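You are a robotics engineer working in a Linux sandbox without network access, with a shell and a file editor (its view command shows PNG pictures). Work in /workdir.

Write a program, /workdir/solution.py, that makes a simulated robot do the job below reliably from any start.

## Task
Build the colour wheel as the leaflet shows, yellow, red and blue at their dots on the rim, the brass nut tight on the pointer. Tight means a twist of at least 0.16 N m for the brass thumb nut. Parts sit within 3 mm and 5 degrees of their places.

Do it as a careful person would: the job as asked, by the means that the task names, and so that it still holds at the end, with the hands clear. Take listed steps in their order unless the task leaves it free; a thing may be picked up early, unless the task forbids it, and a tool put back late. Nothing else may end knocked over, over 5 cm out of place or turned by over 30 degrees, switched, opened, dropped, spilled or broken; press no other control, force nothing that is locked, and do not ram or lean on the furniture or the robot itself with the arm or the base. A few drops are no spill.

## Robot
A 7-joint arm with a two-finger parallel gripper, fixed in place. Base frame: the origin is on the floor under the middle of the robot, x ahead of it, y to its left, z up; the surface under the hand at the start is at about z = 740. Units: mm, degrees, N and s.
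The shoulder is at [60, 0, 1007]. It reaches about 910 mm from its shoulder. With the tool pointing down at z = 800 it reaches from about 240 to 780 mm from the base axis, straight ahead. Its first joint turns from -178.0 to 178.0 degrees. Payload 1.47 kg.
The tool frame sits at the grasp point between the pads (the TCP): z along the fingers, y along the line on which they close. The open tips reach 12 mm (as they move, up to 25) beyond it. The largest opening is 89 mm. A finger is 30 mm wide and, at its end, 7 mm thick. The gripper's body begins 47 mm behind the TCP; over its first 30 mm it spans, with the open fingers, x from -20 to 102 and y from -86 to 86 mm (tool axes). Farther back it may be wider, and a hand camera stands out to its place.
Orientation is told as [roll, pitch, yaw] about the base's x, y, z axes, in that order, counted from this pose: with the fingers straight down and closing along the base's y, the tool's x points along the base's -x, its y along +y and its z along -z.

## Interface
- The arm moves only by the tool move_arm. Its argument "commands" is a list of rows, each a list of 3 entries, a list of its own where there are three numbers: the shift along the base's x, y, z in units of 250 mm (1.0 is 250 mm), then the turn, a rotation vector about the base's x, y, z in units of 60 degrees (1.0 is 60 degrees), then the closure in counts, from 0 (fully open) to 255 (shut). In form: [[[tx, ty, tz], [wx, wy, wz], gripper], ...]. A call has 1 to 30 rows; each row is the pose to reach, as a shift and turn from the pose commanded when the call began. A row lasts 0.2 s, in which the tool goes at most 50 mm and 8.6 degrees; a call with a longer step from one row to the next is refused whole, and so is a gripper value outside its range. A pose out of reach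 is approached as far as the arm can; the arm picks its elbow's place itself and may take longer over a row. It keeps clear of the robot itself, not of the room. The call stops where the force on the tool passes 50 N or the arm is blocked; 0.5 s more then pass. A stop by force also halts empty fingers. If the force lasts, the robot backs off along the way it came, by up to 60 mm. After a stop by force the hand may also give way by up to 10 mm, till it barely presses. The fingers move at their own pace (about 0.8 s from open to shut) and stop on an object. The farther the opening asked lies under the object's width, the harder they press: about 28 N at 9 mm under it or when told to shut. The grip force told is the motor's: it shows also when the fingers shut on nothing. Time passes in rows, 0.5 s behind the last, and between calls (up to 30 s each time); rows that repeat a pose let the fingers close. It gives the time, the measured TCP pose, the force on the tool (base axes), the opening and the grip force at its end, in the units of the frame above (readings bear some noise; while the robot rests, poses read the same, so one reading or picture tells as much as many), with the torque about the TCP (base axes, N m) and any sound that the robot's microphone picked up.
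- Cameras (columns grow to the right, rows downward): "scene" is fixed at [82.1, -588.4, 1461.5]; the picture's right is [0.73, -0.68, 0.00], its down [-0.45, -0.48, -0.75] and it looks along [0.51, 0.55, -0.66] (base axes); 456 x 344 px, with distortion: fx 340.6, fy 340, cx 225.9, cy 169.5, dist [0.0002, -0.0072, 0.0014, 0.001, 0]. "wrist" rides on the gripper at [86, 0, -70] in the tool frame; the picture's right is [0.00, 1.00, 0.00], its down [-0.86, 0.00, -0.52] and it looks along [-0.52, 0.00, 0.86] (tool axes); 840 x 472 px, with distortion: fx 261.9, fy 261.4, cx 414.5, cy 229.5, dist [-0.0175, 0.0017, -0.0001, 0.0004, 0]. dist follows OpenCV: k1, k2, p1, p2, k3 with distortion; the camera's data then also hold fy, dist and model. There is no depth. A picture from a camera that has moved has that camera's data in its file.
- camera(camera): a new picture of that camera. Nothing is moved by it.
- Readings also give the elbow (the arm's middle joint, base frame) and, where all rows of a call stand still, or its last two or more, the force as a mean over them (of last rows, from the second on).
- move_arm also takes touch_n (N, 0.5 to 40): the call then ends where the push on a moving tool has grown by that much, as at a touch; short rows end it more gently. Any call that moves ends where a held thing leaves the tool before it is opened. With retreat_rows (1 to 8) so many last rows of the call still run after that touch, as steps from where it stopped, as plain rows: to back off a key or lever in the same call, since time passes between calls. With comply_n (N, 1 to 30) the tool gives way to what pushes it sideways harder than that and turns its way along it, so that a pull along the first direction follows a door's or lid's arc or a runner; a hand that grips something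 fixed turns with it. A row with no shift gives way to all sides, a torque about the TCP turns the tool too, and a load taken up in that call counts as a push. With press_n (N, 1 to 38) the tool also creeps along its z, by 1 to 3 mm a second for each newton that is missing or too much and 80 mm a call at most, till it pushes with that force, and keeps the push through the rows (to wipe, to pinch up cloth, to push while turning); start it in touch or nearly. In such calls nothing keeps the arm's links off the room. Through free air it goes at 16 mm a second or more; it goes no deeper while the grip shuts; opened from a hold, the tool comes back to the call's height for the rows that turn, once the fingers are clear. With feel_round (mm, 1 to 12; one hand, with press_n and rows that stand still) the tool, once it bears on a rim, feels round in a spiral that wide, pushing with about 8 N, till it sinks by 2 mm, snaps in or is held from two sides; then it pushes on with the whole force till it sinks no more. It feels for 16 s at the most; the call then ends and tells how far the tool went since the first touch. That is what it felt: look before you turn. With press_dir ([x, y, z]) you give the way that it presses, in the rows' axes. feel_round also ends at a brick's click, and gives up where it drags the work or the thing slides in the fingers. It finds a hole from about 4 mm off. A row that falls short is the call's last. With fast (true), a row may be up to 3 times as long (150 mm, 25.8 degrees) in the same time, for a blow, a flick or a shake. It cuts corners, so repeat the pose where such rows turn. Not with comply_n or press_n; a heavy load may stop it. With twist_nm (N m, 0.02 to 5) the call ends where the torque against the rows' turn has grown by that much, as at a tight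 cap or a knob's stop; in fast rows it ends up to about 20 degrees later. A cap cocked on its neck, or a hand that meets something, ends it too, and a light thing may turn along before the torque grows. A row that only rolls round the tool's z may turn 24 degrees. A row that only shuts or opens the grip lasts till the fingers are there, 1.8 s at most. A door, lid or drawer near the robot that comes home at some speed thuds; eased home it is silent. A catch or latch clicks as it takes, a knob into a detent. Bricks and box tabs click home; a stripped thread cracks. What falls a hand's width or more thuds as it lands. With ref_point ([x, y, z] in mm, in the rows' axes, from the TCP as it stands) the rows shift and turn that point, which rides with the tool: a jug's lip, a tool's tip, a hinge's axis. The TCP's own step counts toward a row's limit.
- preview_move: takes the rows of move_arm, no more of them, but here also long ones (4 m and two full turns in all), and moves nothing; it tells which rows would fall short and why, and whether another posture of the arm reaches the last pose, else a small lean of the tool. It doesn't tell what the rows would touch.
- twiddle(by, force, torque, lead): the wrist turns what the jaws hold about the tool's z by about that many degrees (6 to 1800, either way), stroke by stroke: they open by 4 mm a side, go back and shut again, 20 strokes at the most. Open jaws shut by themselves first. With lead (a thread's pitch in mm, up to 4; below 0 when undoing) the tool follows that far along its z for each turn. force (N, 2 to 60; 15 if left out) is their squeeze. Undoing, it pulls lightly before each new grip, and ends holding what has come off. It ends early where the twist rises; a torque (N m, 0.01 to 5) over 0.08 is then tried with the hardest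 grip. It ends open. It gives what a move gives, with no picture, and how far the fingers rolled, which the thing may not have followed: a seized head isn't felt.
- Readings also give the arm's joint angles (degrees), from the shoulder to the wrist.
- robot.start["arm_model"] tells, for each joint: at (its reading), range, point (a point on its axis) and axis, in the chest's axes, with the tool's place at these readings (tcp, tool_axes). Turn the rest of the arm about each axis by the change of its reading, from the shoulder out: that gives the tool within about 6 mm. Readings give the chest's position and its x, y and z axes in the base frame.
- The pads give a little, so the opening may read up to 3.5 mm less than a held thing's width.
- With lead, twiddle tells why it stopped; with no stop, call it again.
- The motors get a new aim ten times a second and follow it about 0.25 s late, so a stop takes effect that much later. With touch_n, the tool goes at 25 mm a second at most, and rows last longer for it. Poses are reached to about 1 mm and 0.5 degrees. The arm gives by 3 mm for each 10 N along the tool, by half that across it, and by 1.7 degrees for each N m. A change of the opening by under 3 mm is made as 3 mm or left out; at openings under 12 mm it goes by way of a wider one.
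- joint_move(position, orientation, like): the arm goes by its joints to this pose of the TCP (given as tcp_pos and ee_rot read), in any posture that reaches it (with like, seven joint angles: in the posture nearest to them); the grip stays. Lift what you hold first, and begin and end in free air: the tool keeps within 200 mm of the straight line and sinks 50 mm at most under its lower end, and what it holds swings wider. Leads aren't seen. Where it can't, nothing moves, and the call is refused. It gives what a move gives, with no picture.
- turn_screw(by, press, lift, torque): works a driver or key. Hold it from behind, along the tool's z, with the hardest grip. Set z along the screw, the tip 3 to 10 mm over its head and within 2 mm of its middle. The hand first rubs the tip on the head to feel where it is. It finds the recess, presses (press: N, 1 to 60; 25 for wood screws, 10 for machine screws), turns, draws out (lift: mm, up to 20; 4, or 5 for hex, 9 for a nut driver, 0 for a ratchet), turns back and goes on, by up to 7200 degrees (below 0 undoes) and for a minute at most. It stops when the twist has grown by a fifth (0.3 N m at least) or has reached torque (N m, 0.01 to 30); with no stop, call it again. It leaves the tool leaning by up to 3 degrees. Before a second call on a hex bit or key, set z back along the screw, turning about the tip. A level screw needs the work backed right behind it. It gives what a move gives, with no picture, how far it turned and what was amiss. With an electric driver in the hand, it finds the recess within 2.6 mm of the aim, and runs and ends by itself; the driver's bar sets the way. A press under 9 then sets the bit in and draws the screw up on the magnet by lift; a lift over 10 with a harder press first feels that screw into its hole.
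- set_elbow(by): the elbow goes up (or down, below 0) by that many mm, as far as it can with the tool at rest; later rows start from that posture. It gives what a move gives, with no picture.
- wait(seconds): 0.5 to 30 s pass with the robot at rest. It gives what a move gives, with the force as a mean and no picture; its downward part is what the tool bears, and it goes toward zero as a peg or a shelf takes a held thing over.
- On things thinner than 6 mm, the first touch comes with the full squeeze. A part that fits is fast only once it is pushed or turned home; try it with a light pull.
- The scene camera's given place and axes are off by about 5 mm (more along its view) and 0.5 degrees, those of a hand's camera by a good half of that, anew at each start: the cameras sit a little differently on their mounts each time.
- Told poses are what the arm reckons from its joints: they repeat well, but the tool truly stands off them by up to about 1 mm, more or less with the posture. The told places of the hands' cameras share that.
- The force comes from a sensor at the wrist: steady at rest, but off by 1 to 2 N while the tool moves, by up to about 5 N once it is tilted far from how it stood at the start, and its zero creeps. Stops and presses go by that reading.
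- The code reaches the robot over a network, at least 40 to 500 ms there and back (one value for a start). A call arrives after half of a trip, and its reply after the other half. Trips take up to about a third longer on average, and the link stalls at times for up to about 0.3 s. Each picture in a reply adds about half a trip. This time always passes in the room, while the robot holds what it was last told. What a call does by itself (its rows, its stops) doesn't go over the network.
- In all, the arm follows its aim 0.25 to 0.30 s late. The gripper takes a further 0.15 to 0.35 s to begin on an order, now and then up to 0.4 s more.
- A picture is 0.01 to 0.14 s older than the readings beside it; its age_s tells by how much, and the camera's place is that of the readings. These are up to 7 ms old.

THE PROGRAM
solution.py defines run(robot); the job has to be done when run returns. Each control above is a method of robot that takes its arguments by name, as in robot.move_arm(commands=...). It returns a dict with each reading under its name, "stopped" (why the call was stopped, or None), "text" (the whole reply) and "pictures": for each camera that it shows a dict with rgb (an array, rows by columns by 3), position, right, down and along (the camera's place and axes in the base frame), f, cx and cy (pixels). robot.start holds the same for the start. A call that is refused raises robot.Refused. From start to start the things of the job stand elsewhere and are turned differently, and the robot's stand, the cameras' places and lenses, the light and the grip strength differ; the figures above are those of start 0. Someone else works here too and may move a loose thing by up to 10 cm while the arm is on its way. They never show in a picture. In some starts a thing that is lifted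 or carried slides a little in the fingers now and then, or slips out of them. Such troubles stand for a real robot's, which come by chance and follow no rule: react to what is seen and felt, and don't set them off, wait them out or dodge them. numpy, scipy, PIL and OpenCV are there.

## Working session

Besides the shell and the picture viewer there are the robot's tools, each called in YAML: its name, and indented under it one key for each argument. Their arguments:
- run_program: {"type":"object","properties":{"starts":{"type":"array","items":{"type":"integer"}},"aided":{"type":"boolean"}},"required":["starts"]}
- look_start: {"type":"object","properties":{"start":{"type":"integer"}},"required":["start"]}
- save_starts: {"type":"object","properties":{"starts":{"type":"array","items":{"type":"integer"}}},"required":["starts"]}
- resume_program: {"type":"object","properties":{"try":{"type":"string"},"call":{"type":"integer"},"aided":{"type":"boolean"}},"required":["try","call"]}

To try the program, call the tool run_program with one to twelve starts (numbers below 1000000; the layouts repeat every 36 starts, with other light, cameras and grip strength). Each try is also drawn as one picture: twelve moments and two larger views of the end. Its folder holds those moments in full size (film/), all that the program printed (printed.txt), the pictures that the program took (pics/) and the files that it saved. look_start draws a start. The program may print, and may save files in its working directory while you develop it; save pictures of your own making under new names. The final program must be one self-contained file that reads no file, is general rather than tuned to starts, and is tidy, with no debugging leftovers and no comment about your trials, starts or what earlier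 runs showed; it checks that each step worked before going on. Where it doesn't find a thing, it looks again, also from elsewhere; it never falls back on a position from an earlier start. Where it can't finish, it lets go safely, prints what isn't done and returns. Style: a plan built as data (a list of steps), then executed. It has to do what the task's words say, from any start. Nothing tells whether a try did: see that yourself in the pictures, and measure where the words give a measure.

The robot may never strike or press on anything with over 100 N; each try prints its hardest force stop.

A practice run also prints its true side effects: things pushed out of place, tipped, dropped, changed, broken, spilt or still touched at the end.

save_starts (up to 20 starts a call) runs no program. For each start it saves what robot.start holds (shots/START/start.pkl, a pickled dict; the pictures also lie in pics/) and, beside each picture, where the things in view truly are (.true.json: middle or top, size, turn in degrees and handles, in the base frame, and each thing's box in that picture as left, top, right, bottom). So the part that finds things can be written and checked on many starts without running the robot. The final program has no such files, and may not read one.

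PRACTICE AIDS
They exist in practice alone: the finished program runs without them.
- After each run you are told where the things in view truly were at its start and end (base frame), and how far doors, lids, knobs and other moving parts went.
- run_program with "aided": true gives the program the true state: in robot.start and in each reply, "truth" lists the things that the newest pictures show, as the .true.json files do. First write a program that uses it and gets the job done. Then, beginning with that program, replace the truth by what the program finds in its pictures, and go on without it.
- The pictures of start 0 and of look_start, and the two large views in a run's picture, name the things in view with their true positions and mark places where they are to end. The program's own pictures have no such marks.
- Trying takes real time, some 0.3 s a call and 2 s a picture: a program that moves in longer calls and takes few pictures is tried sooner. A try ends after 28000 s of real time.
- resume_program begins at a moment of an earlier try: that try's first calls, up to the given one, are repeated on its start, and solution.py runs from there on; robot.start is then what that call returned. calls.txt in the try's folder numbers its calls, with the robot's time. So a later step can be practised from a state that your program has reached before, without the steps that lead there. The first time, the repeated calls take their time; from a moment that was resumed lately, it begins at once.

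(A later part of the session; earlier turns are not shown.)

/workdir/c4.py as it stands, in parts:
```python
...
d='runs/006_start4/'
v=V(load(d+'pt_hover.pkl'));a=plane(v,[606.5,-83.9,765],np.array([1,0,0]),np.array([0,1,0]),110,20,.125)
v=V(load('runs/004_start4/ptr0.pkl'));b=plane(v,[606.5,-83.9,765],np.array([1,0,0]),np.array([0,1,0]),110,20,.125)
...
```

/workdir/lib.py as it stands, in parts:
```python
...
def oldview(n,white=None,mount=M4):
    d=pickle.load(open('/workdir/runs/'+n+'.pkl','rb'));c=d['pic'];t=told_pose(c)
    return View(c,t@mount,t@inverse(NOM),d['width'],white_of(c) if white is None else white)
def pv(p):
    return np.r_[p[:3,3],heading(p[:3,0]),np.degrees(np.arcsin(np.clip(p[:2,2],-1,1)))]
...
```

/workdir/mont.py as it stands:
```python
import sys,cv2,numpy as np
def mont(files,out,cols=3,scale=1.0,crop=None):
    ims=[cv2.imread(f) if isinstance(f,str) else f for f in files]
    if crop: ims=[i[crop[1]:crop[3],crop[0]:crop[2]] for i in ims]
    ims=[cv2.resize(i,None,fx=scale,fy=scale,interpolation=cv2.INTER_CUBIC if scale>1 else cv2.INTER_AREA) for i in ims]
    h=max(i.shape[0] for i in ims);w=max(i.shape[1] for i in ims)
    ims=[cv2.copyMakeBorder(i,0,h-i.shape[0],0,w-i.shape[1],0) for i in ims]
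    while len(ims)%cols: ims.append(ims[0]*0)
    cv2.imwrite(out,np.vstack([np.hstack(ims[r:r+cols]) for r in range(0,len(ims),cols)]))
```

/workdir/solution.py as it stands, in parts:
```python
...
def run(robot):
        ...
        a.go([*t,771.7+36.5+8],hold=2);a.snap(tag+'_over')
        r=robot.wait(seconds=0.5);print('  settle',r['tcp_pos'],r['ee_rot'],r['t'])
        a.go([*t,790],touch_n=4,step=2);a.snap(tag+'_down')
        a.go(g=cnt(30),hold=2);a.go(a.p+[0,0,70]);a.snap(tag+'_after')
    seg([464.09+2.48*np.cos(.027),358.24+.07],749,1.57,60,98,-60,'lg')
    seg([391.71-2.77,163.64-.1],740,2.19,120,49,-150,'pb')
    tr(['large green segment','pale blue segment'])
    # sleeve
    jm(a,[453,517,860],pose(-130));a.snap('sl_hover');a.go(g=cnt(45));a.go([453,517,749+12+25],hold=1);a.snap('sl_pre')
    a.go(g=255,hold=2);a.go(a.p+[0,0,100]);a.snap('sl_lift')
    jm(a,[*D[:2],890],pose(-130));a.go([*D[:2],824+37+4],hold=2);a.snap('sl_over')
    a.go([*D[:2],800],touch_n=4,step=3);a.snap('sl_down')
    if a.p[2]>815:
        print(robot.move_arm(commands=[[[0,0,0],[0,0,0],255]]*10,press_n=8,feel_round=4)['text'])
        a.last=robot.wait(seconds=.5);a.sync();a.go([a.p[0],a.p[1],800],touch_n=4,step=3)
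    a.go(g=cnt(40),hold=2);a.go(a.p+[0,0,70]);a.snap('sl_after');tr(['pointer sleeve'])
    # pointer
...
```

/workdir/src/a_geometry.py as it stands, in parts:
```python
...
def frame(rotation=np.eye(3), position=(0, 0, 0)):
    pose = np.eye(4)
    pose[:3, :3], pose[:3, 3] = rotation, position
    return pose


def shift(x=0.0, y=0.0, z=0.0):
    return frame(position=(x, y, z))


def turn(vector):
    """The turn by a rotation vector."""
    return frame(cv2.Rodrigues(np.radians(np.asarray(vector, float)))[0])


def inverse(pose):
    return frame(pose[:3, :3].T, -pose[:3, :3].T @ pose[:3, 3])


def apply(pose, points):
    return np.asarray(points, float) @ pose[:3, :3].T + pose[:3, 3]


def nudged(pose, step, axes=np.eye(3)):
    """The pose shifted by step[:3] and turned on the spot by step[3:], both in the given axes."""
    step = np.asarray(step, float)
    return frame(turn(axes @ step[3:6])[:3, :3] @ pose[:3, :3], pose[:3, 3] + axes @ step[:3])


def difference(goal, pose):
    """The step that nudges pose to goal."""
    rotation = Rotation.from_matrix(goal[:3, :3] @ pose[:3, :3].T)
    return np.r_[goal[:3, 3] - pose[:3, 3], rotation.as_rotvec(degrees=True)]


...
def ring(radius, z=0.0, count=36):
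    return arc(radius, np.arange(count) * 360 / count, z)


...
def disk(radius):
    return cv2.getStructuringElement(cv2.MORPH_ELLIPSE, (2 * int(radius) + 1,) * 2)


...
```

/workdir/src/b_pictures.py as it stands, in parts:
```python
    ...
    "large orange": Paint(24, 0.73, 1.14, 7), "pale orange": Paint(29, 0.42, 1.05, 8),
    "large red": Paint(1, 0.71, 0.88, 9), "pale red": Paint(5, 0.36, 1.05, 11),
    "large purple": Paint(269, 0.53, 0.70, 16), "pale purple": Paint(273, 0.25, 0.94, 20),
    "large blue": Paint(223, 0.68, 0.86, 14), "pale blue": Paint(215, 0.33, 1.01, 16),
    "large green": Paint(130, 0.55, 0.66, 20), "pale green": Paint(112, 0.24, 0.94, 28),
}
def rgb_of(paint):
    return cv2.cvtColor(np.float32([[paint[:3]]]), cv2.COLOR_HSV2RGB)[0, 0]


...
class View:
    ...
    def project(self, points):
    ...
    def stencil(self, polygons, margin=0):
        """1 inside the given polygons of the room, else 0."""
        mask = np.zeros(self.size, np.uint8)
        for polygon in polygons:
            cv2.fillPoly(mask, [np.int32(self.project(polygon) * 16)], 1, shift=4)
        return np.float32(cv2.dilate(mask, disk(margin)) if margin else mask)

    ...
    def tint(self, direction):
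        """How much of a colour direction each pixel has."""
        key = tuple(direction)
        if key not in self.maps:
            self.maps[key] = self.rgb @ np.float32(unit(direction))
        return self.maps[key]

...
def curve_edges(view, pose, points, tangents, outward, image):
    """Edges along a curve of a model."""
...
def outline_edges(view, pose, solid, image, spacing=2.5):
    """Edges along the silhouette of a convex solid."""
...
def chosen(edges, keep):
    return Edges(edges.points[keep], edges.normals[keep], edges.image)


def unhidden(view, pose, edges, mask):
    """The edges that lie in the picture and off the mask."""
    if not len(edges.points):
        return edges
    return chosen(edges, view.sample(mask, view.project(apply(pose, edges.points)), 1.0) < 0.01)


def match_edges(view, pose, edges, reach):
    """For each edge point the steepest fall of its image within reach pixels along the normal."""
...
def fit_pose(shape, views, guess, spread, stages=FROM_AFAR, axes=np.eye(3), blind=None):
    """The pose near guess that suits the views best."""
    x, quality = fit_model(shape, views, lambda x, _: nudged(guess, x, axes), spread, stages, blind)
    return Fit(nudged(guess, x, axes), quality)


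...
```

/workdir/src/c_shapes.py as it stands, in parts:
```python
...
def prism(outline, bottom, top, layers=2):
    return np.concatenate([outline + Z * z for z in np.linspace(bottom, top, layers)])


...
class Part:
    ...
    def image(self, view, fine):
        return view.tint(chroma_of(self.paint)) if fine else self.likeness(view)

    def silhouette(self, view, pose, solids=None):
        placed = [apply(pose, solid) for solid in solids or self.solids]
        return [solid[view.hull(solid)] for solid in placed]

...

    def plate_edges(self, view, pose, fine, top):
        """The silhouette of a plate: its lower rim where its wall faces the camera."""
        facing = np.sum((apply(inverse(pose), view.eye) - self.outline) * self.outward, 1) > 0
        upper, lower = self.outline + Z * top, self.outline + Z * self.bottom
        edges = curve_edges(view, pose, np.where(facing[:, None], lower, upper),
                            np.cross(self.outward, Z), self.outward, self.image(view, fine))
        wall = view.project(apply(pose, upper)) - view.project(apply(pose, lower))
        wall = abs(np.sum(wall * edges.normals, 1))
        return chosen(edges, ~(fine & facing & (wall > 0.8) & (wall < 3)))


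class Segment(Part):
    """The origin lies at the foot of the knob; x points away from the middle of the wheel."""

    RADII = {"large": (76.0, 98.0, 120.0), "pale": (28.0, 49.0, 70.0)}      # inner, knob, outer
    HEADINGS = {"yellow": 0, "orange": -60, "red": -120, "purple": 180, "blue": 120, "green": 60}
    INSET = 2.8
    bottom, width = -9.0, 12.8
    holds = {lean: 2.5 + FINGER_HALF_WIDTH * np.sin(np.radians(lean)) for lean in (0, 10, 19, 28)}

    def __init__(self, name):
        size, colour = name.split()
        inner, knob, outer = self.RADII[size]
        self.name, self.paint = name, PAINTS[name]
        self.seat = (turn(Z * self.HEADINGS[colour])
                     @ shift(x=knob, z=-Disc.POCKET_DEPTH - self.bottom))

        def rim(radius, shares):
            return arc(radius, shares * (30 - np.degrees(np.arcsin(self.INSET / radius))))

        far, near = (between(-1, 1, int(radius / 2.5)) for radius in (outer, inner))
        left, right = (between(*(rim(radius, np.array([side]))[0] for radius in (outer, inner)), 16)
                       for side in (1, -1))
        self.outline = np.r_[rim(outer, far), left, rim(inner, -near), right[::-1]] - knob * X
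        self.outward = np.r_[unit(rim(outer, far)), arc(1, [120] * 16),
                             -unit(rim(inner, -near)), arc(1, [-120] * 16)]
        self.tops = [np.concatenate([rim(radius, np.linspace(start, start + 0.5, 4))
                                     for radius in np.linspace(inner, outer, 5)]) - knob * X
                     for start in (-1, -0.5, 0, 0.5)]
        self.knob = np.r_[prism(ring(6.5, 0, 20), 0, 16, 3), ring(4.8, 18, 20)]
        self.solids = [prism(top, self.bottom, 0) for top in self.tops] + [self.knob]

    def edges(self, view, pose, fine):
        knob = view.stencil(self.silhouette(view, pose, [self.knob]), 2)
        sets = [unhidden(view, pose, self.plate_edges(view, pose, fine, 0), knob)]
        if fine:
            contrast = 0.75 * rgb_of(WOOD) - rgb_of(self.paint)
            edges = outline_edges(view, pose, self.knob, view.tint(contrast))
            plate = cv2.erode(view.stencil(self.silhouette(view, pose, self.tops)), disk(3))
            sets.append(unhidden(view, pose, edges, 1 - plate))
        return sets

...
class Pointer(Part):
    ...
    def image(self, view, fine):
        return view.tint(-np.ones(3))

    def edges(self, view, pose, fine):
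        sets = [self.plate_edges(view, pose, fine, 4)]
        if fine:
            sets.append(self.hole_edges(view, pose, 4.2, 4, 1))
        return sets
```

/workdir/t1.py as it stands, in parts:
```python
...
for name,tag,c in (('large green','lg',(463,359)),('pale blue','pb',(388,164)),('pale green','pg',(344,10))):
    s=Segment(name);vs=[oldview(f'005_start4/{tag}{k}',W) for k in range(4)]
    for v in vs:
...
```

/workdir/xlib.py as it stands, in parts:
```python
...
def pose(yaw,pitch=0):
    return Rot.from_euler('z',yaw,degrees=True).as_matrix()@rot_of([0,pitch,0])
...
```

View /workdir/v/a.png

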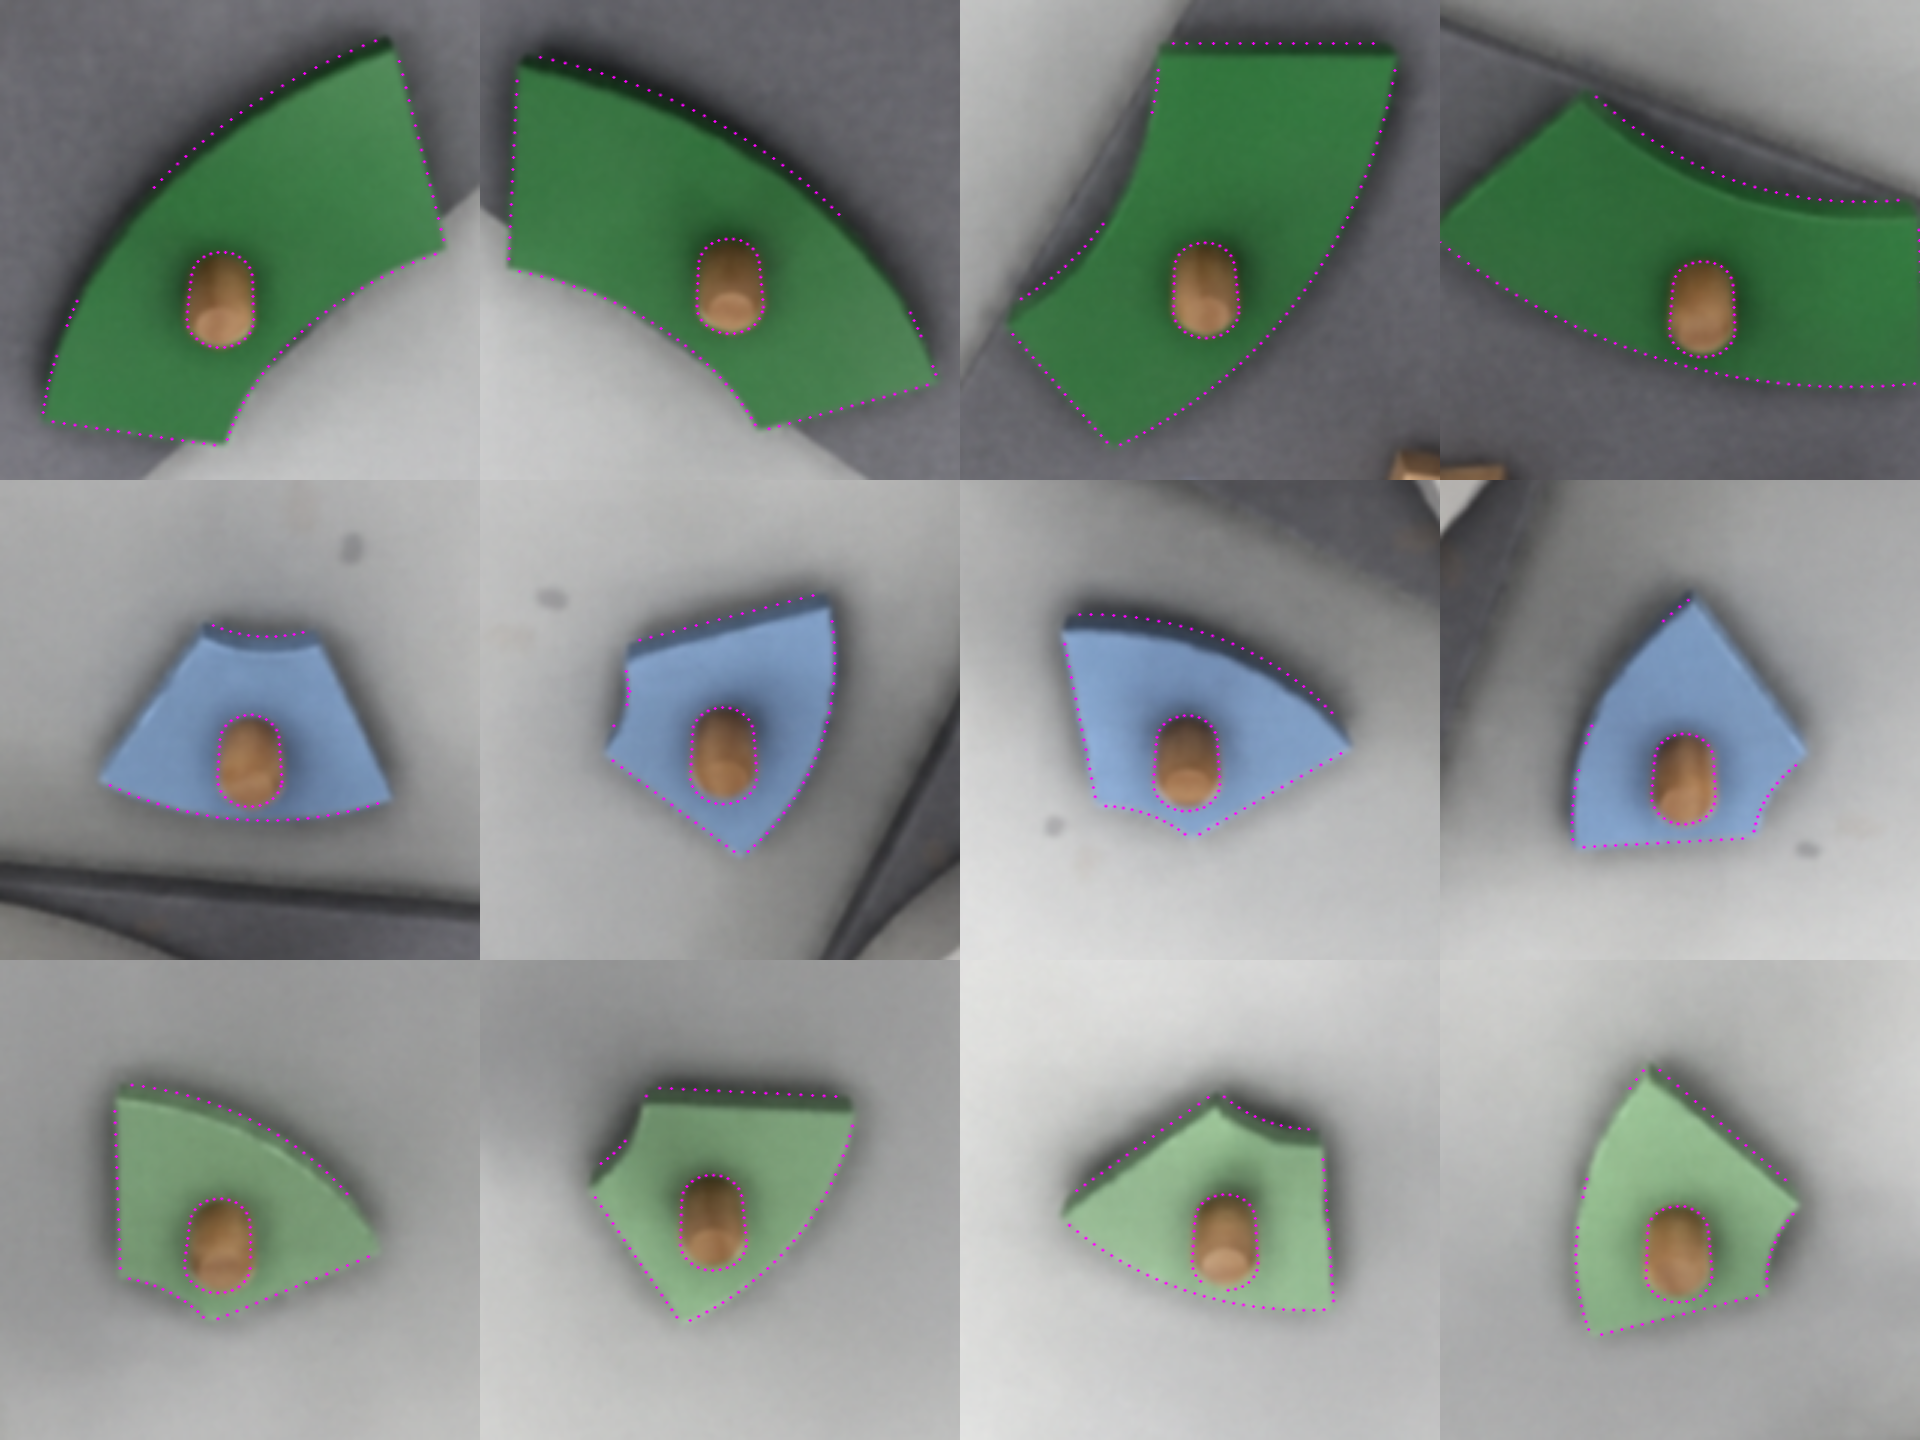

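```bash
cd /workdir && cat > t2.py <<'EOF'
from lib import *
W=np.array([182.42,179.6,179.69])
import lib
def mk(c,usetop,bev):
    def plate(self,view,pose,fine,top):
        facing=np.sum((apply(inverse(pose),view.eye)-self.outline)*self.outward,1)>0
        T=np.cross(self.outward,Z)
        up=curve_edges(view,pose,self.outline+Z*(top-bev)-bev*self.outward*0,T,self.outward,self.image(view,fine))
        im=self.image(view,fine)
        if fine and c is not None:
            k=('n',self.paint,c)
            if k not in view.maps: view.maps[k]=im/(view.grey+c)*(0.7+c)
            im=view.maps[k]
        lo=curve_edges(view,pose,self.outline+Z*self.bottom,T,self.outward,im)
        wall=abs(np.sum((view.project(apply(pose,up.points))-view.project(apply(pose,lo.points)))*up.normals,1))
        if not fine: return [chosen(up,~facing),chosen(lo,facing)]
        return [chosen(up,~facing|(wall<0.8)),chosen(lo,facing&(wall>3))]+([chosen(up,facing&(wall>3))] if usetop else [])
    def edges(self, view, pose, fine):
        knob = view.stencil(self.silhouette(view, pose, [self.knob]), 2)
        sets = [unhidden(view, pose, e, knob) for e in plate(self,view,pose,fine,0)]
        if fine:
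            contrast = 0.75 * rgb_of(WOOD) - rgb_of(self.paint)
            edges = outline_edges(view, pose, self.knob, view.tint(contrast))
            pl = cv2.erode(view.stencil(self.silhouette(view, pose, self.tops)), disk(3))
            sets.append(unhidden(view, pose, edges, 1 - pl))
        return sets
    Segment.edges=edges
data=[]
for name,tag,g in (('large green','lg',(466.5,358.2,758,1.7)),('pale blue','pb',(388.8,163.4,749,2.3)),('pale green','pg',(343.1,7.7,749,-120.6))):
    data.append((Segment(name),[oldview(f'005_start4/{tag}{k}',W) for k in range(4)],shift(*g[:3])@turn(Z*g[3])))
for c in (None,0.5,0.2,0.05):
  for usetop in (0,1):
   for bev in (0,0.5):
    mk(c,usetop,bev);out=[];R=[]
    for s,vs,g in data:
        f=fit_pose(s,vs,g,[10]*6,FROM_NEARBY)
        for v in vs:
            h=fit_pose(s,[v],nudged(g,[2,-2,4,0,0,2]),[10]*6)
            out.append(np.r_[difference(h.pose,f.pose),h.quality])
        r=[]
        for k in range(4 if usetop else 3):
            m=[]
            for v in vs:
                e=s.edges(v,f.pose,True)[k]
                if len(e.points):
                    P,N,T=match_edges(v,f.pose,e,2);m+=list(np.sum((T-v.project(apply(f.pose,P)))*N,1))
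            r.append(np.median(m))
        R.append(r+[f.pose[2,3],f.quality])
    out=np.array(out);print(c,usetop,bev,'dz mean',out[:,2].mean().round(2),'rms',np.sqrt((out**2).mean(0)),np.array(R).round(2).tolist())
EOF
python t2.py
```

```text
None 0 0 dz mean -1.78 rms [1.06 1.23 2.43 0.93 1.35 0.67 0.8 ] [[-0.04, -0.63, -0.35, 758.3, 0.75], [-0.06, -0.41, -0.59, 749.29, 0.68], [-0.08, -0.55, -0.49, 749.15, 0.71]]
None 0 0.5 dz mean -1.51 rms [0.87 0.86 2.06 1.11 1.49 0.52 0.8 ] [[-0.03, -0.47, -0.12, 758.76, 0.78], [-0.04, -0.18, -0.41, 749.71, 0.71], [-0.03, -0.29, -0.25, 749.57, 0.75]]
None 1 0 dz mean -1.77 rms [0.95 0.75 1.99 1.17 1.48 0.49 0.78] [[-0.05, -0.71, 0.06, -0.32, 758.3, 0.76], [-0.03, -0.59, 0.43, -0.73, 749.14, 0.65], [-0.03, -0.6, 0.4, -0.52, 749.05, 0.68]]
None 1 0.5 dz mean -1.34 rms [0.78 0.55 1.72 1.13 1.54 0.43 0.79] [[-0.04, -0.49, 0.03, -0.11, 758.78, 0.79], [-0.01, -0.34, 0.36, -0.49, 749.61, 0.71], [-0.0, -0.3, 0.34, -0.31, 749.5, 0.73]]
0.5 0 0 dz mean -1.66 rms [1.   1.02 2.16 0.9  1.28 0.6  0.8 ] [[-0.04, -0.76, -0.31, 758.29, 0.74], [-0.07, -0.37, -0.61, 749.29, 0.68], [-0.08, -0.45, -0.48, 749.14, 0.72]]
0.5 0 0.5 dz mean -1.48 rms [0.84 0.83 2.   1.19 1.46 0.57 0.8 ] [[-0.03, -0.54, -0.13, 758.77, 0.77], [-0.02, -0.15, -0.37, 749.69, 0.71], [-0.03, -0.23, -0.28, 749.54, 0.75]]
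0.5 1 0 dz mean -1.76 rms [0.93 0.8  2.   1.17 1.51 0.5  0.78] [[-0.06, -0.91, 0.07, -0.33, 758.31, 0.76], [-0.02, -0.55, 0.42, -0.76, 749.14, 0.67], [-0.03, -0.49, 0.38, -0.53, 749.04, 0.7]]
0.5 1 0.5 dz mean -1.36 rms [0.79 0.64 1.79 1.17 1.53 0.45 0.79] [[-0.04, -0.57, 0.02, -0.1, 758.78, 0.78], [-0.01, -0.28, 0.35, -0.55, 749.62, 0.71], [0.0, -0.28, 0.29, -0.32, 749.48, 0.73]]
0.2 0 0 dz mean -1.6 rms [0.97 0.93 2.05 0.89 1.26 0.55 0.8 ] [[-0.04, -0.81, -0.33, 758.29, 0.74], [-0.06, -0.36, -0.6, 749.29, 0.69], [-0.07, -0.4, -0.49, 749.13, 0.72]]
0.2 0 0.5 dz mean -1.4 rms [0.81 0.73 1.88 1.12 1.45 0.51 0.8 ] [[-0.03, -0.56, -0.11, 758.76, 0.77], [-0.02, -0.16, -0.39, 749.7, 0.72], [-0.02, -0.23, -0.3, 749.52, 0.75]]
0.2 1 0 dz mean -1.69 rms [0.9  0.76 1.94 1.15 1.47 0.49 0.78] [[-0.05, -0.9, 0.07, -0.32, 758.3, 0.76], [-0.02, -0.52, 0.43, -0.74, 749.15, 0.67], [-0.02, -0.47, 0.35, -0.54, 749.03, 0.7]]
0.2 1 0.5 dz mean -1.3 rms [0.77 0.62 1.74 1.12 1.53 0.43 0.79] [[-0.04, -0.64, 0.04, -0.13, 758.78, 0.78], [0.0, -0.29, 0.36, -0.56, 749.61, 0.71], [0.01, -0.25, 0.27, -0.32, 749.46, 0.73]]
0.05 0 0 dz mean -1.55 rms [0.94 0.86 1.97 0.85 1.26 0.52 0.8 ] [[-0.03, -0.88, -0.34, 758.29, 0.75], [-0.06, -0.29, -0.6, 749.29, 0.69], [-0.06, -0.4, -0.5, 749.11, 0.73]]
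0.05 0 0.5 dz mean -1.33 rms [0.78 0.66 1.78 1.06 1.42 0.48 0.8 ] [[-0.02, -0.63, -0.12, 758.76, 0.77], [-0.01, -0.11, -0.41, 749.69, 0.72], [0.0, -0.2, -0.31, 749.5, 0.75]]
0.05 1 0 dz mean -1.58 rms [0.86 0.65 1.82 1.13 1.44 0.47 0.77] [[-0.06, -0.96, 0.08, -0.31, 758.3, 0.76], [-0.02, -0.5, 0.42, -0.77, 749.15, 0.68], [-0.01, -0.45, 0.35, -0.53, 749.01, 0.71]]
0.05 1 0.5 dz mean -1.25 rms [0.76 0.61 1.73 1.13 1.51 0.43 0.79] [[-0.04, -0.68, 0.02, -0.1, 758.78, 0.78], [0.0, -0.26, 0.36, -0.57, 749.6, 0.72], [0.02, -0.23, 0.3, -0.3, 749.45, 0.73]]
```

```bash
cd /workdir && python -c "
from mont import *
d='runs/006_start4/'
mont([cv2.imread(d+n+'.png')[170:350,320:520] for n in ['lg_pre','lg_lift','lg_over','pb_pre','pb_lift','pb_over']],'v/a.png',3,3.2)
mont([cv2.imread(d+'lg_pre.png')[80:320,590:840],cv2.imread(d+'nut_pre.png')[10:250,360:610],cv2.imread(d+'nut_pre.png')[130:370,590:840]],'v/b.png',3,2.6)
"
```

```text
(no output)
```

View /workdir/v/a.png

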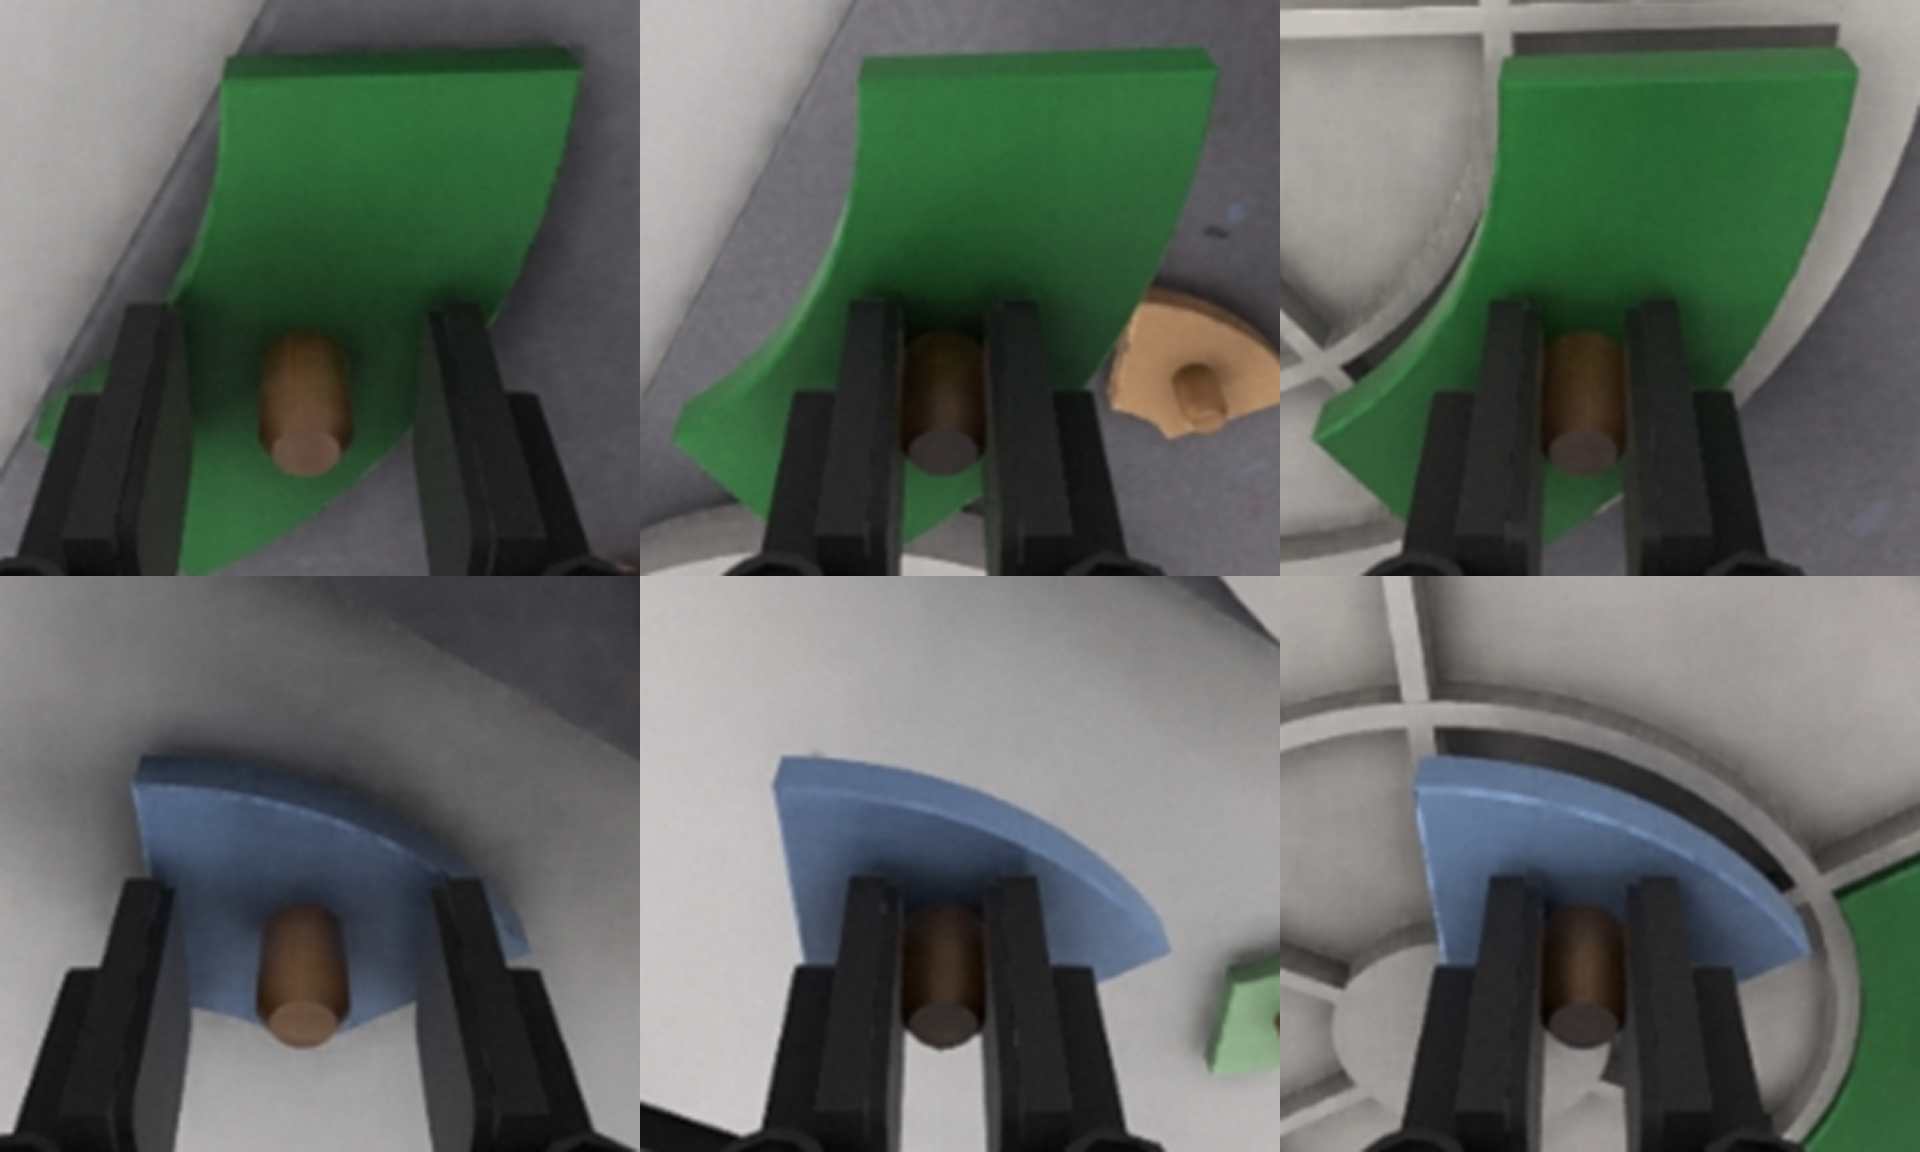

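View /workdir/v/b.png

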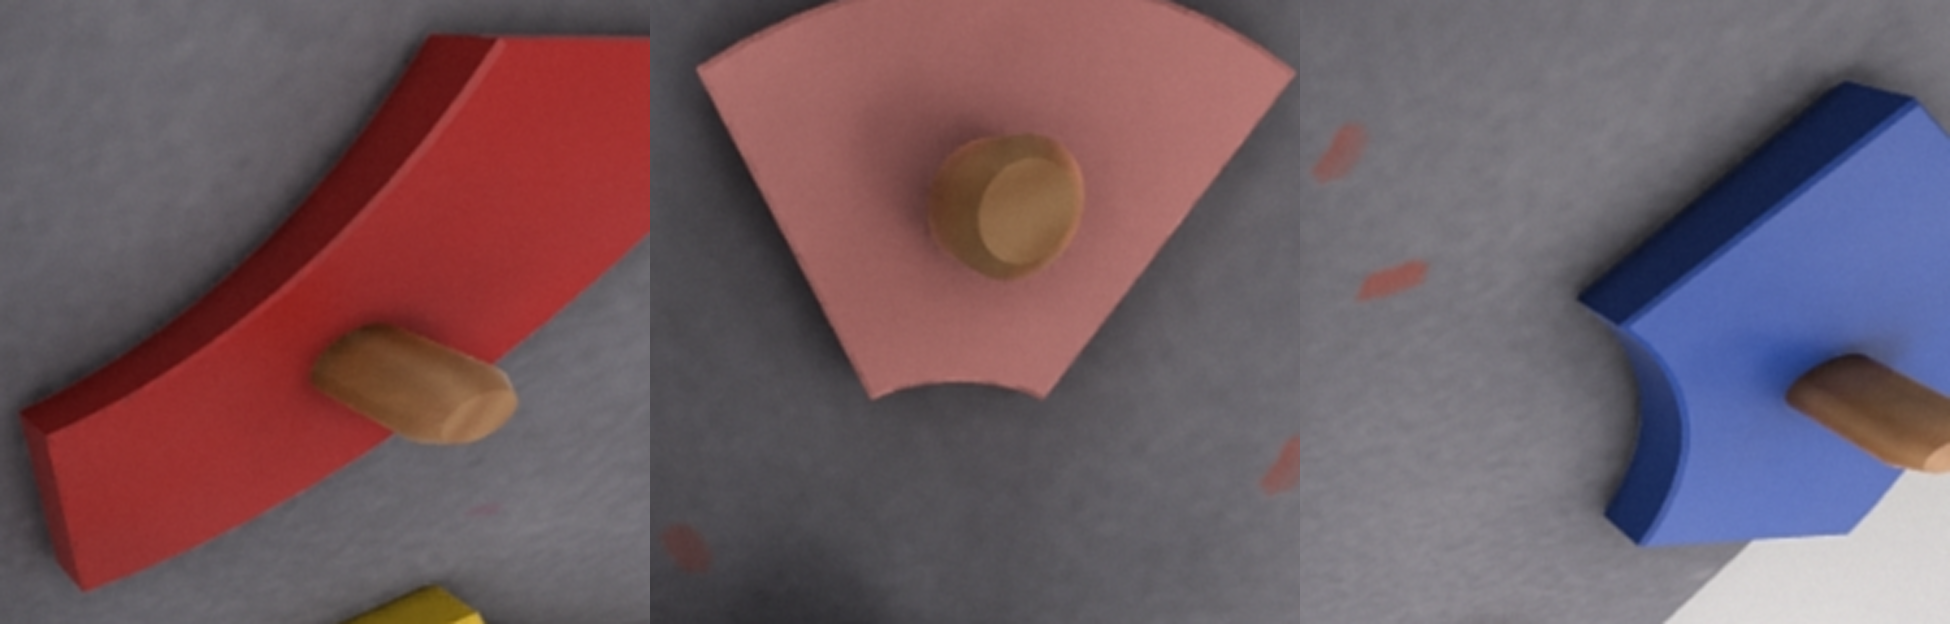

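```bash
cd /workdir && cat > t3.py <<'EOF'
from lib import *
from scipy.optimize import minimize
W=np.array([182.42,179.6,179.69])
def V5(tag): return [oldview(f'005_start4/{tag}{k}',W) for k in range(4)]
data=[(Segment('large green'),V5('lg')+[oldview('006_start4/lg_pre',W)],(466.5,358.2,758,1.7)),
 (Segment('pale blue'),V5('pb')+[oldview('006_start4/pb_pre',W)],(388.8,163.4,749,2.3)),
 (Segment('pale green'),V5('pg'),(343.1,7.7,749,-120.6)),
 (Segment('large red'),V5('sl')+[oldview('006_start4/'+n,W) for n in ('lg_pre','sl_pre','sl_hover','lg_lift')],(562,455,758,0)),
 (Segment('pale red'),V5('nut')+[oldview('006_start4/'+n,W) for n in ('nut_pre','pt_pre','pt_hover')],(632,-155,758,0)),
 (Segment('large blue'),V5('nut')+[oldview('006_start4/'+n,W) for n in ('nut_pre','pt_pre','pt_hover')],(556,-308,758,-56)),
]
P=dict(bev=0.8,low=-9,ins=0.,kr=6.5,kz=15,tr=4.5,kt=18)
def edges(self,view,pose,fine):
    knob=np.r_[prism(ring(P['kr'],0,40),0,P['kz'],2),ring(P['tr'],P['kt'],40)]
    facing=np.sum((apply(inverse(pose),view.eye)-self.outline)*self.outward,1)>0
    T=np.cross(self.outward,Z);im=self.image(view,fine);O=self.outline-P['ins']*self.outward
    up=curve_edges(view,pose,O-Z*P['bev'],T,self.outward,im)
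    lo=curve_edges(view,pose,O+Z*P['low'],T,self.outward,im)
    wall=abs(np.sum((view.project(apply(pose,up.points))-view.project(apply(pose,lo.points)))*up.normals,1))
    st=view.stencil(self.silhouette(view,pose,[knob]),2)
    sets=[unhidden(view,pose,e,st) for e in (chosen(up,~facing|(wall<0.8)),chosen(lo,facing&(wall>(3.5 if fine else 0.8))))]
    if fine:
        e=outline_edges(view,pose,knob,view.tint(0.75*rgb_of(WOOD)-rgb_of(self.paint)))
        pl=cv2.erode(view.stencil(self.silhouette(view,pose,self.tops)),disk(3))
        sets.append(unhidden(view,pose,e,1-pl))
    return sets
Segment.edges=edges
poses=[fit_pose(s,vs,shift(*g[:3])@turn(Z*g[3]),[10]*6).pose for s,vs,g in data]
def score():
    q=[]
    for k,(s,vs,g) in enumerate(data):
        f=fit_pose(s,vs,poses[k],[10]*6,((2,True),(1.5,True)));poses[k]=f.pose;q.append(f.quality)
    return np.mean(q)
best=score();print(best,[pv(p) for p in poses])
for it in range(3):
    for k in P:
        for d in (0.3,-0.3) if k in('bev','low','kz','kt') else (0.1,-0.1):
            while True:
                P[k]+=d;q=score()
                if q>best+5e-4: best=q
                else: P[k]-=d;break
    print(round(best,3),{k:round(v,2) for k,v in P.items()})
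for p in poses: print(pv(p))
EOF
python t3.py
```

```text
0.7315975563836205 [array([466.58, 358.23, 759.06,   1.66,  -0.  ,  -0.07]), array([388.76, 163.39, 750.01,   2.36,  -0.09,  -0.52]), array([ 343.13,    7.71,  749.77, -120.66,    0.28,    0.27]), array([561.24, 454.72, 759.09,   0.04,   0.13,   0.4 ]), array([ 631.44, -155.71,  758.89,    0.17,    0.38,    0.28]), array([ 555.75, -310.4 ,  758.67,  -55.8 ,    0.14,    0.03])]
0.786 {'bev': 0.8, 'low': -8.7, 'ins': 0.0, 'kr': 6.4, 'kz': 12.9, 'tr': 3.9, 'kt': 17.4}
0.787 {'bev': 0.8, 'low': -8.7, 'ins': 0.0, 'kr': 6.4, 'kz': 12.9, 'tr': 4.0, 'kt': 17.4}
0.787 {'bev': 0.8, 'low': -8.7, 'ins': 0.0, 'kr': 6.4, 'kz': 12.9, 'tr': 4.0, 'kt': 17.4}
[466.6  358.29 759.12   1.65   0.2   -0.04]
[388.82 163.45 749.98   2.42   0.27  -0.27]
[ 343.09    7.68  749.73 -120.63    0.1     0.08]
[561.18 454.64 759.03   0.07  -0.37   0.29]
[ 631.43 -155.72  758.82    0.14    0.2     0.36]
[ 555.81 -310.24  758.65  -55.86    0.04    0.4 ]
```

```bash
cd /workdir && python - <<'EOF'
p='src/c_shapes.py';s=open(p).read()
s=s.replace('''    def plate_edges(self, view, pose, fine, top):''','''    def plate_edges(self, view, pose, fine, top, foot):''')
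s=s.replace("self.outline + Z * top, self.outline + Z * self.bottom","self.outline + Z * top, self.outline + Z * foot")
s=s.replace("(wall < 3)))","(wall < 3.5)))")
s=s.replace("bottom, width = -9.0, 12.8","bottom, width = -9.8, 12.8")
s=s.replace("np.r_[prism(ring(6.5, 0, 20), 0, 16, 3), ring(4.8, 18, 20)]","np.r_[prism(ring(6.4, 0, 28), 0, 13, 3), ring(4, 17.4, 28)]")
s=s.replace("self.plate_edges(view, pose, fine, 0)","self.plate_edges(view, pose, fine, -0.8, -8.7)")
s=s.replace("self.plate_edges(view, pose, fine, 4)","self.plate_edges(view, pose, fine, 4, -4)")
open(p,'w').write(s)
EOF
cat > t4.py <<'EOF'
from lib import *
W=np.array([182.42,179.6,179.69])
v=oldview('006_start4/lg_over',W)
for name in('large green','pale blue'):
    s=Segment(name);out=[]
    for spin in range(0,181,15):
        g=turn(Z*spin)@shift(z=2)@frame(DOWN)@shift(z=-TIP)
        pose=v.tool@inverse(g);ax=v.tool[:3,:3]
        e=unhidden(v,pose,s.edges(v,pose,True)[0],v.hand)
        J=np.array([np.sum((v.project(apply(nudged(pose,d,ax),e.points))-v.project(apply(pose,e.points)))*e.normals,1)/.01 for d in .01*np.eye(6)]).T
        K=np.array([(apply(nudged(pose,d,ax),s.outline-9.8*Z)-apply(pose,s.outline-9.8*Z))/.01 for d in .01*np.eye(6)])
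        r=[]
        for pri in ([3,.2,3,.3,5,5],[3,.2,.3,.3,5,5]):
            C=np.linalg.inv(J.T@J/1.0**2+np.diag(np.array(pri)**-2.))
            var=np.einsum('ipk,ij,jpk->pk',K,C,K);r+=[np.sqrt(var[:,:2].sum(1).max()),np.sqrt(var[:,2].max())]
        print(name,spin,len(e.points),np.array(r),np.sqrt(np.diag(C)))
for name,tag,spin,z in(('large green','lg',-60-1.65,0),('pale blue','pb',-150-2.4,0)):
    s=Segment(name);g=turn(Z*spin)@shift(z=1.6)@frame(DOWN)@shift(z=-TIP)
    for n in('pre','grip','lift','jm','over','down'):
        v=oldview(f'006_start4/{tag}_{n}',W)
        for pri in ([3,.2,3,.3,5,5],[3,.2,.2,.3,5,5]):
            f=fit_pose(s,[v],v.tool@inverse(g),pri,FROM_NEARBY,v.tool[:3,:3])
            print(n,difference(inverse(v.tool)@f.pose,inverse(g)),round(f.quality,2),pv(f.pose),end=' | ')
        print()
EOF
python t4.py
```

```text
large green 0 86 [0.28 0.39 0.27 0.35] [0.13 0.09 0.16 0.21 0.45 0.2 ]
large green 15 70 [0.62 0.71 0.43 0.49] [0.23 0.14 0.24 0.21 0.5  0.22]
large green 30 84 [0.33 0.5  0.29 0.45] [0.13 0.09 0.17 0.21 0.47 0.19]
large green 45 81 [0.34 0.54 0.3  0.47] [0.14 0.09 0.18 0.24 0.46 0.19]
large green 60 75 [0.31 0.49 0.28 0.43] [0.14 0.09 0.19 0.25 0.39 0.19]
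large green 75 76 [0.3  0.43 0.29 0.39] [0.14 0.09 0.19 0.27 0.33 0.18]
large green 90 60 [0.38 0.5  0.37 0.42] [0.15 0.1  0.2  0.29 0.31 0.25]
large green 105 38 [1.24 0.87 1.18 0.82] [0.85 0.18 0.23 0.29 0.82 0.77]
large green 120 71 [0.41 0.82 0.28 0.53] [0.14 0.08 0.25 0.27 0.4  0.18]
large green 135 79 [0.65 1.08 0.4  0.63] [0.14 0.11 0.26 0.23 0.56 0.26]
large green 150 79 [0.6  0.78 0.45 0.56] [0.14 0.14 0.23 0.23 0.55 0.31]
large green 165 82 [0.45 0.51 0.39 0.42] [0.15 0.15 0.2  0.23 0.49 0.26]
large green 180 83 [0.37 0.4  0.34 0.33] [0.15 0.15 0.19 0.23 0.46 0.24]
pale blue 0 30 [0.78 1.05 0.55 0.55] [0.23 0.13 0.28 0.29 1.02 0.66]
pale blue 15 44 [0.54 0.82 0.49 0.64] [0.2  0.1  0.26 0.29 1.36 0.47]
pale blue 30 41 [0.76 1.15 0.72 1.09] [0.22 0.11 0.25 0.29 2.21 0.57]
pale blue 45 42 [0.54 0.66 0.45 0.52] [0.21 0.12 0.25 0.29 0.91 0.5 ]
pale blue 60 44 [0.58 0.63 0.47 0.45] [0.21 0.12 0.25 0.29 0.74 0.53]
pale blue 75 42 [0.5  0.65 0.4  0.44] [0.21 0.1  0.25 0.29 0.65 0.4 ]
pale blue 90 37 [0.57 0.82 0.5  0.68] [0.23 0.1  0.25 0.3  1.12 0.52]
pale blue 105 34 [0.71 1.33 0.64 1.2 ] [0.24 0.11 0.27 0.29 2.   0.47]
pale blue 120 31 [0.84 1.58 0.55 1.09] [0.23 0.12 0.29 0.29 1.77 0.5 ]
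pale blue 135 39 [0.76 1.34 0.56 0.96] [0.21 0.1  0.28 0.29 1.66 0.54]
pale blue 150 44 [1.43 1.99 1.2  1.63] [0.25 0.11 0.27 0.29 3.27 1.07]
pale blue 165 44 [0.88 1.14 0.85 1.06] [0.23 0.12 0.25 0.29 2.4  0.67]
pale blue 180 44 [0.54 0.89 0.51 0.79] [0.21 0.13 0.24 0.29 1.83 0.41]
pre [ 0.42  0.28 -0.1   0.04  0.12 -0.2 ] 0.86 [466.84 358.34 758.96   1.75   0.23  -0.12] | pre [ 0.39  0.28 -0.04  0.02  0.1  -0.19] 0.86 [466.86 358.31 758.9    1.75   0.2   -0.11] | 
grip [ 0.31 -0.03  0.02 -0.06  0.13 -0.28] 0.86 [466.62 358.1  758.73   1.84   0.15  -0.18] | grip [ 0.31 -0.04  0.01 -0.07  0.12 -0.29] 0.86 [466.61 358.1  758.75   1.84   0.14  -0.17] | 
lift [ 0.29 -0.04  0.03 -0.04  0.06 -0.27] 0.86 [466.31 358.03 848.95   1.8    0.12  -0.09] | lift [ 0.3  -0.04  0.02 -0.06  0.04 -0.25] 0.87 [466.3  358.04 848.96   1.78   0.09  -0.08] | 
jm [ 0.17  0.05  0.2   0.02  0.18 -0.29] 0.93 [622.87 172.83 853.32  60.34   0.38   0.26] | jm [ 0.25  0.04  0.09  0.02  0.28 -0.33] 0.92 [622.8  172.83 853.43  60.37   0.47   0.26] | 
over [ 0.29 -0.01  0.19 -0.05 -0.02 -0.23] 0.93 [622.78 173.43 789.15  60.47   0.22   0.15] | over [ 0.36 -0.01  0.08 -0.05  0.11 -0.27] 0.93 [622.71 173.43 789.26  60.51   0.35   0.15] | 
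down [-2.89 -0.08  1.59  0.05  1.38 -0.27] 0.55 [626.29 173.71 773.38  60.52   1.6    0.21] | down [ 0.46  0.02  0.04 -0.01  0.08 -0.11] 0.64 [622.95 173.9  774.95  60.35   0.29   0.18] | 
pre [ 1.3   0.01 -0.34  0.02  0.59  0.27] 0.8 [388.7  163.27 750.1    2.2   -0.35  -0.36] | pre [ 1.1   0.02 -0.05  0.01  0.26  0.1 ] 0.8 [388.52 163.16 749.81   2.37  -0.07  -0.18] | 
grip [ 1.08 -0.02 -0.35  0.03 -0.53 -0.44] 0.78 [388.82 163.21 750.27   2.9    0.6    0.19] | grip [ 0.86 -0.04 -0.03 -0.01 -1.99 -0.92] 0.77 [388.61 163.12 749.95   3.37   1.83   0.96] | 
lift [ 0.97 -0.02 -0.14  0.02  0.22 -0.02] 0.81 [389.85 163.06 840.54   2.48  -0.07  -0.18] | lift [ 0.88 -0.02 -0.01  0.01 -0.07 -0.14] 0.8 [389.77 163.03 840.41   2.59   0.17  -0.03] | 
jm [ 1.07 -0.04 -0.15 -0.01 -1.59 -0.5 ] 0.92 [548.51 131.97 853.39 120.72  -1.34   1.02] | jm [ 1.   -0.05 -0.03 -0.03 -0.47 -0.18] 0.88 [548.57 131.92 853.27 120.41  -0.41   0.42] | 
over [ 1.38 -0.02 -0.52  0.01 -1.08 -0.36] 0.88 [548.56 131.99 789.99 120.56  -0.92   0.79] | over [ 1.08 -0.05 -0.04 -0.02 -1.75 -0.69] 0.89 [548.8  131.8  789.51 120.88  -1.5    1.11] | 
down [-2.93  0.01  0.26  0.04  1.24  0.18] 0.66 [552.32 129.52 774.21 119.98   1.05  -0.45] | down [-2.82  0.04 -0.    0.02  1.18  0.22] 0.65 [552.25 129.61 774.47 119.95   0.98  -0.44] | 
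```

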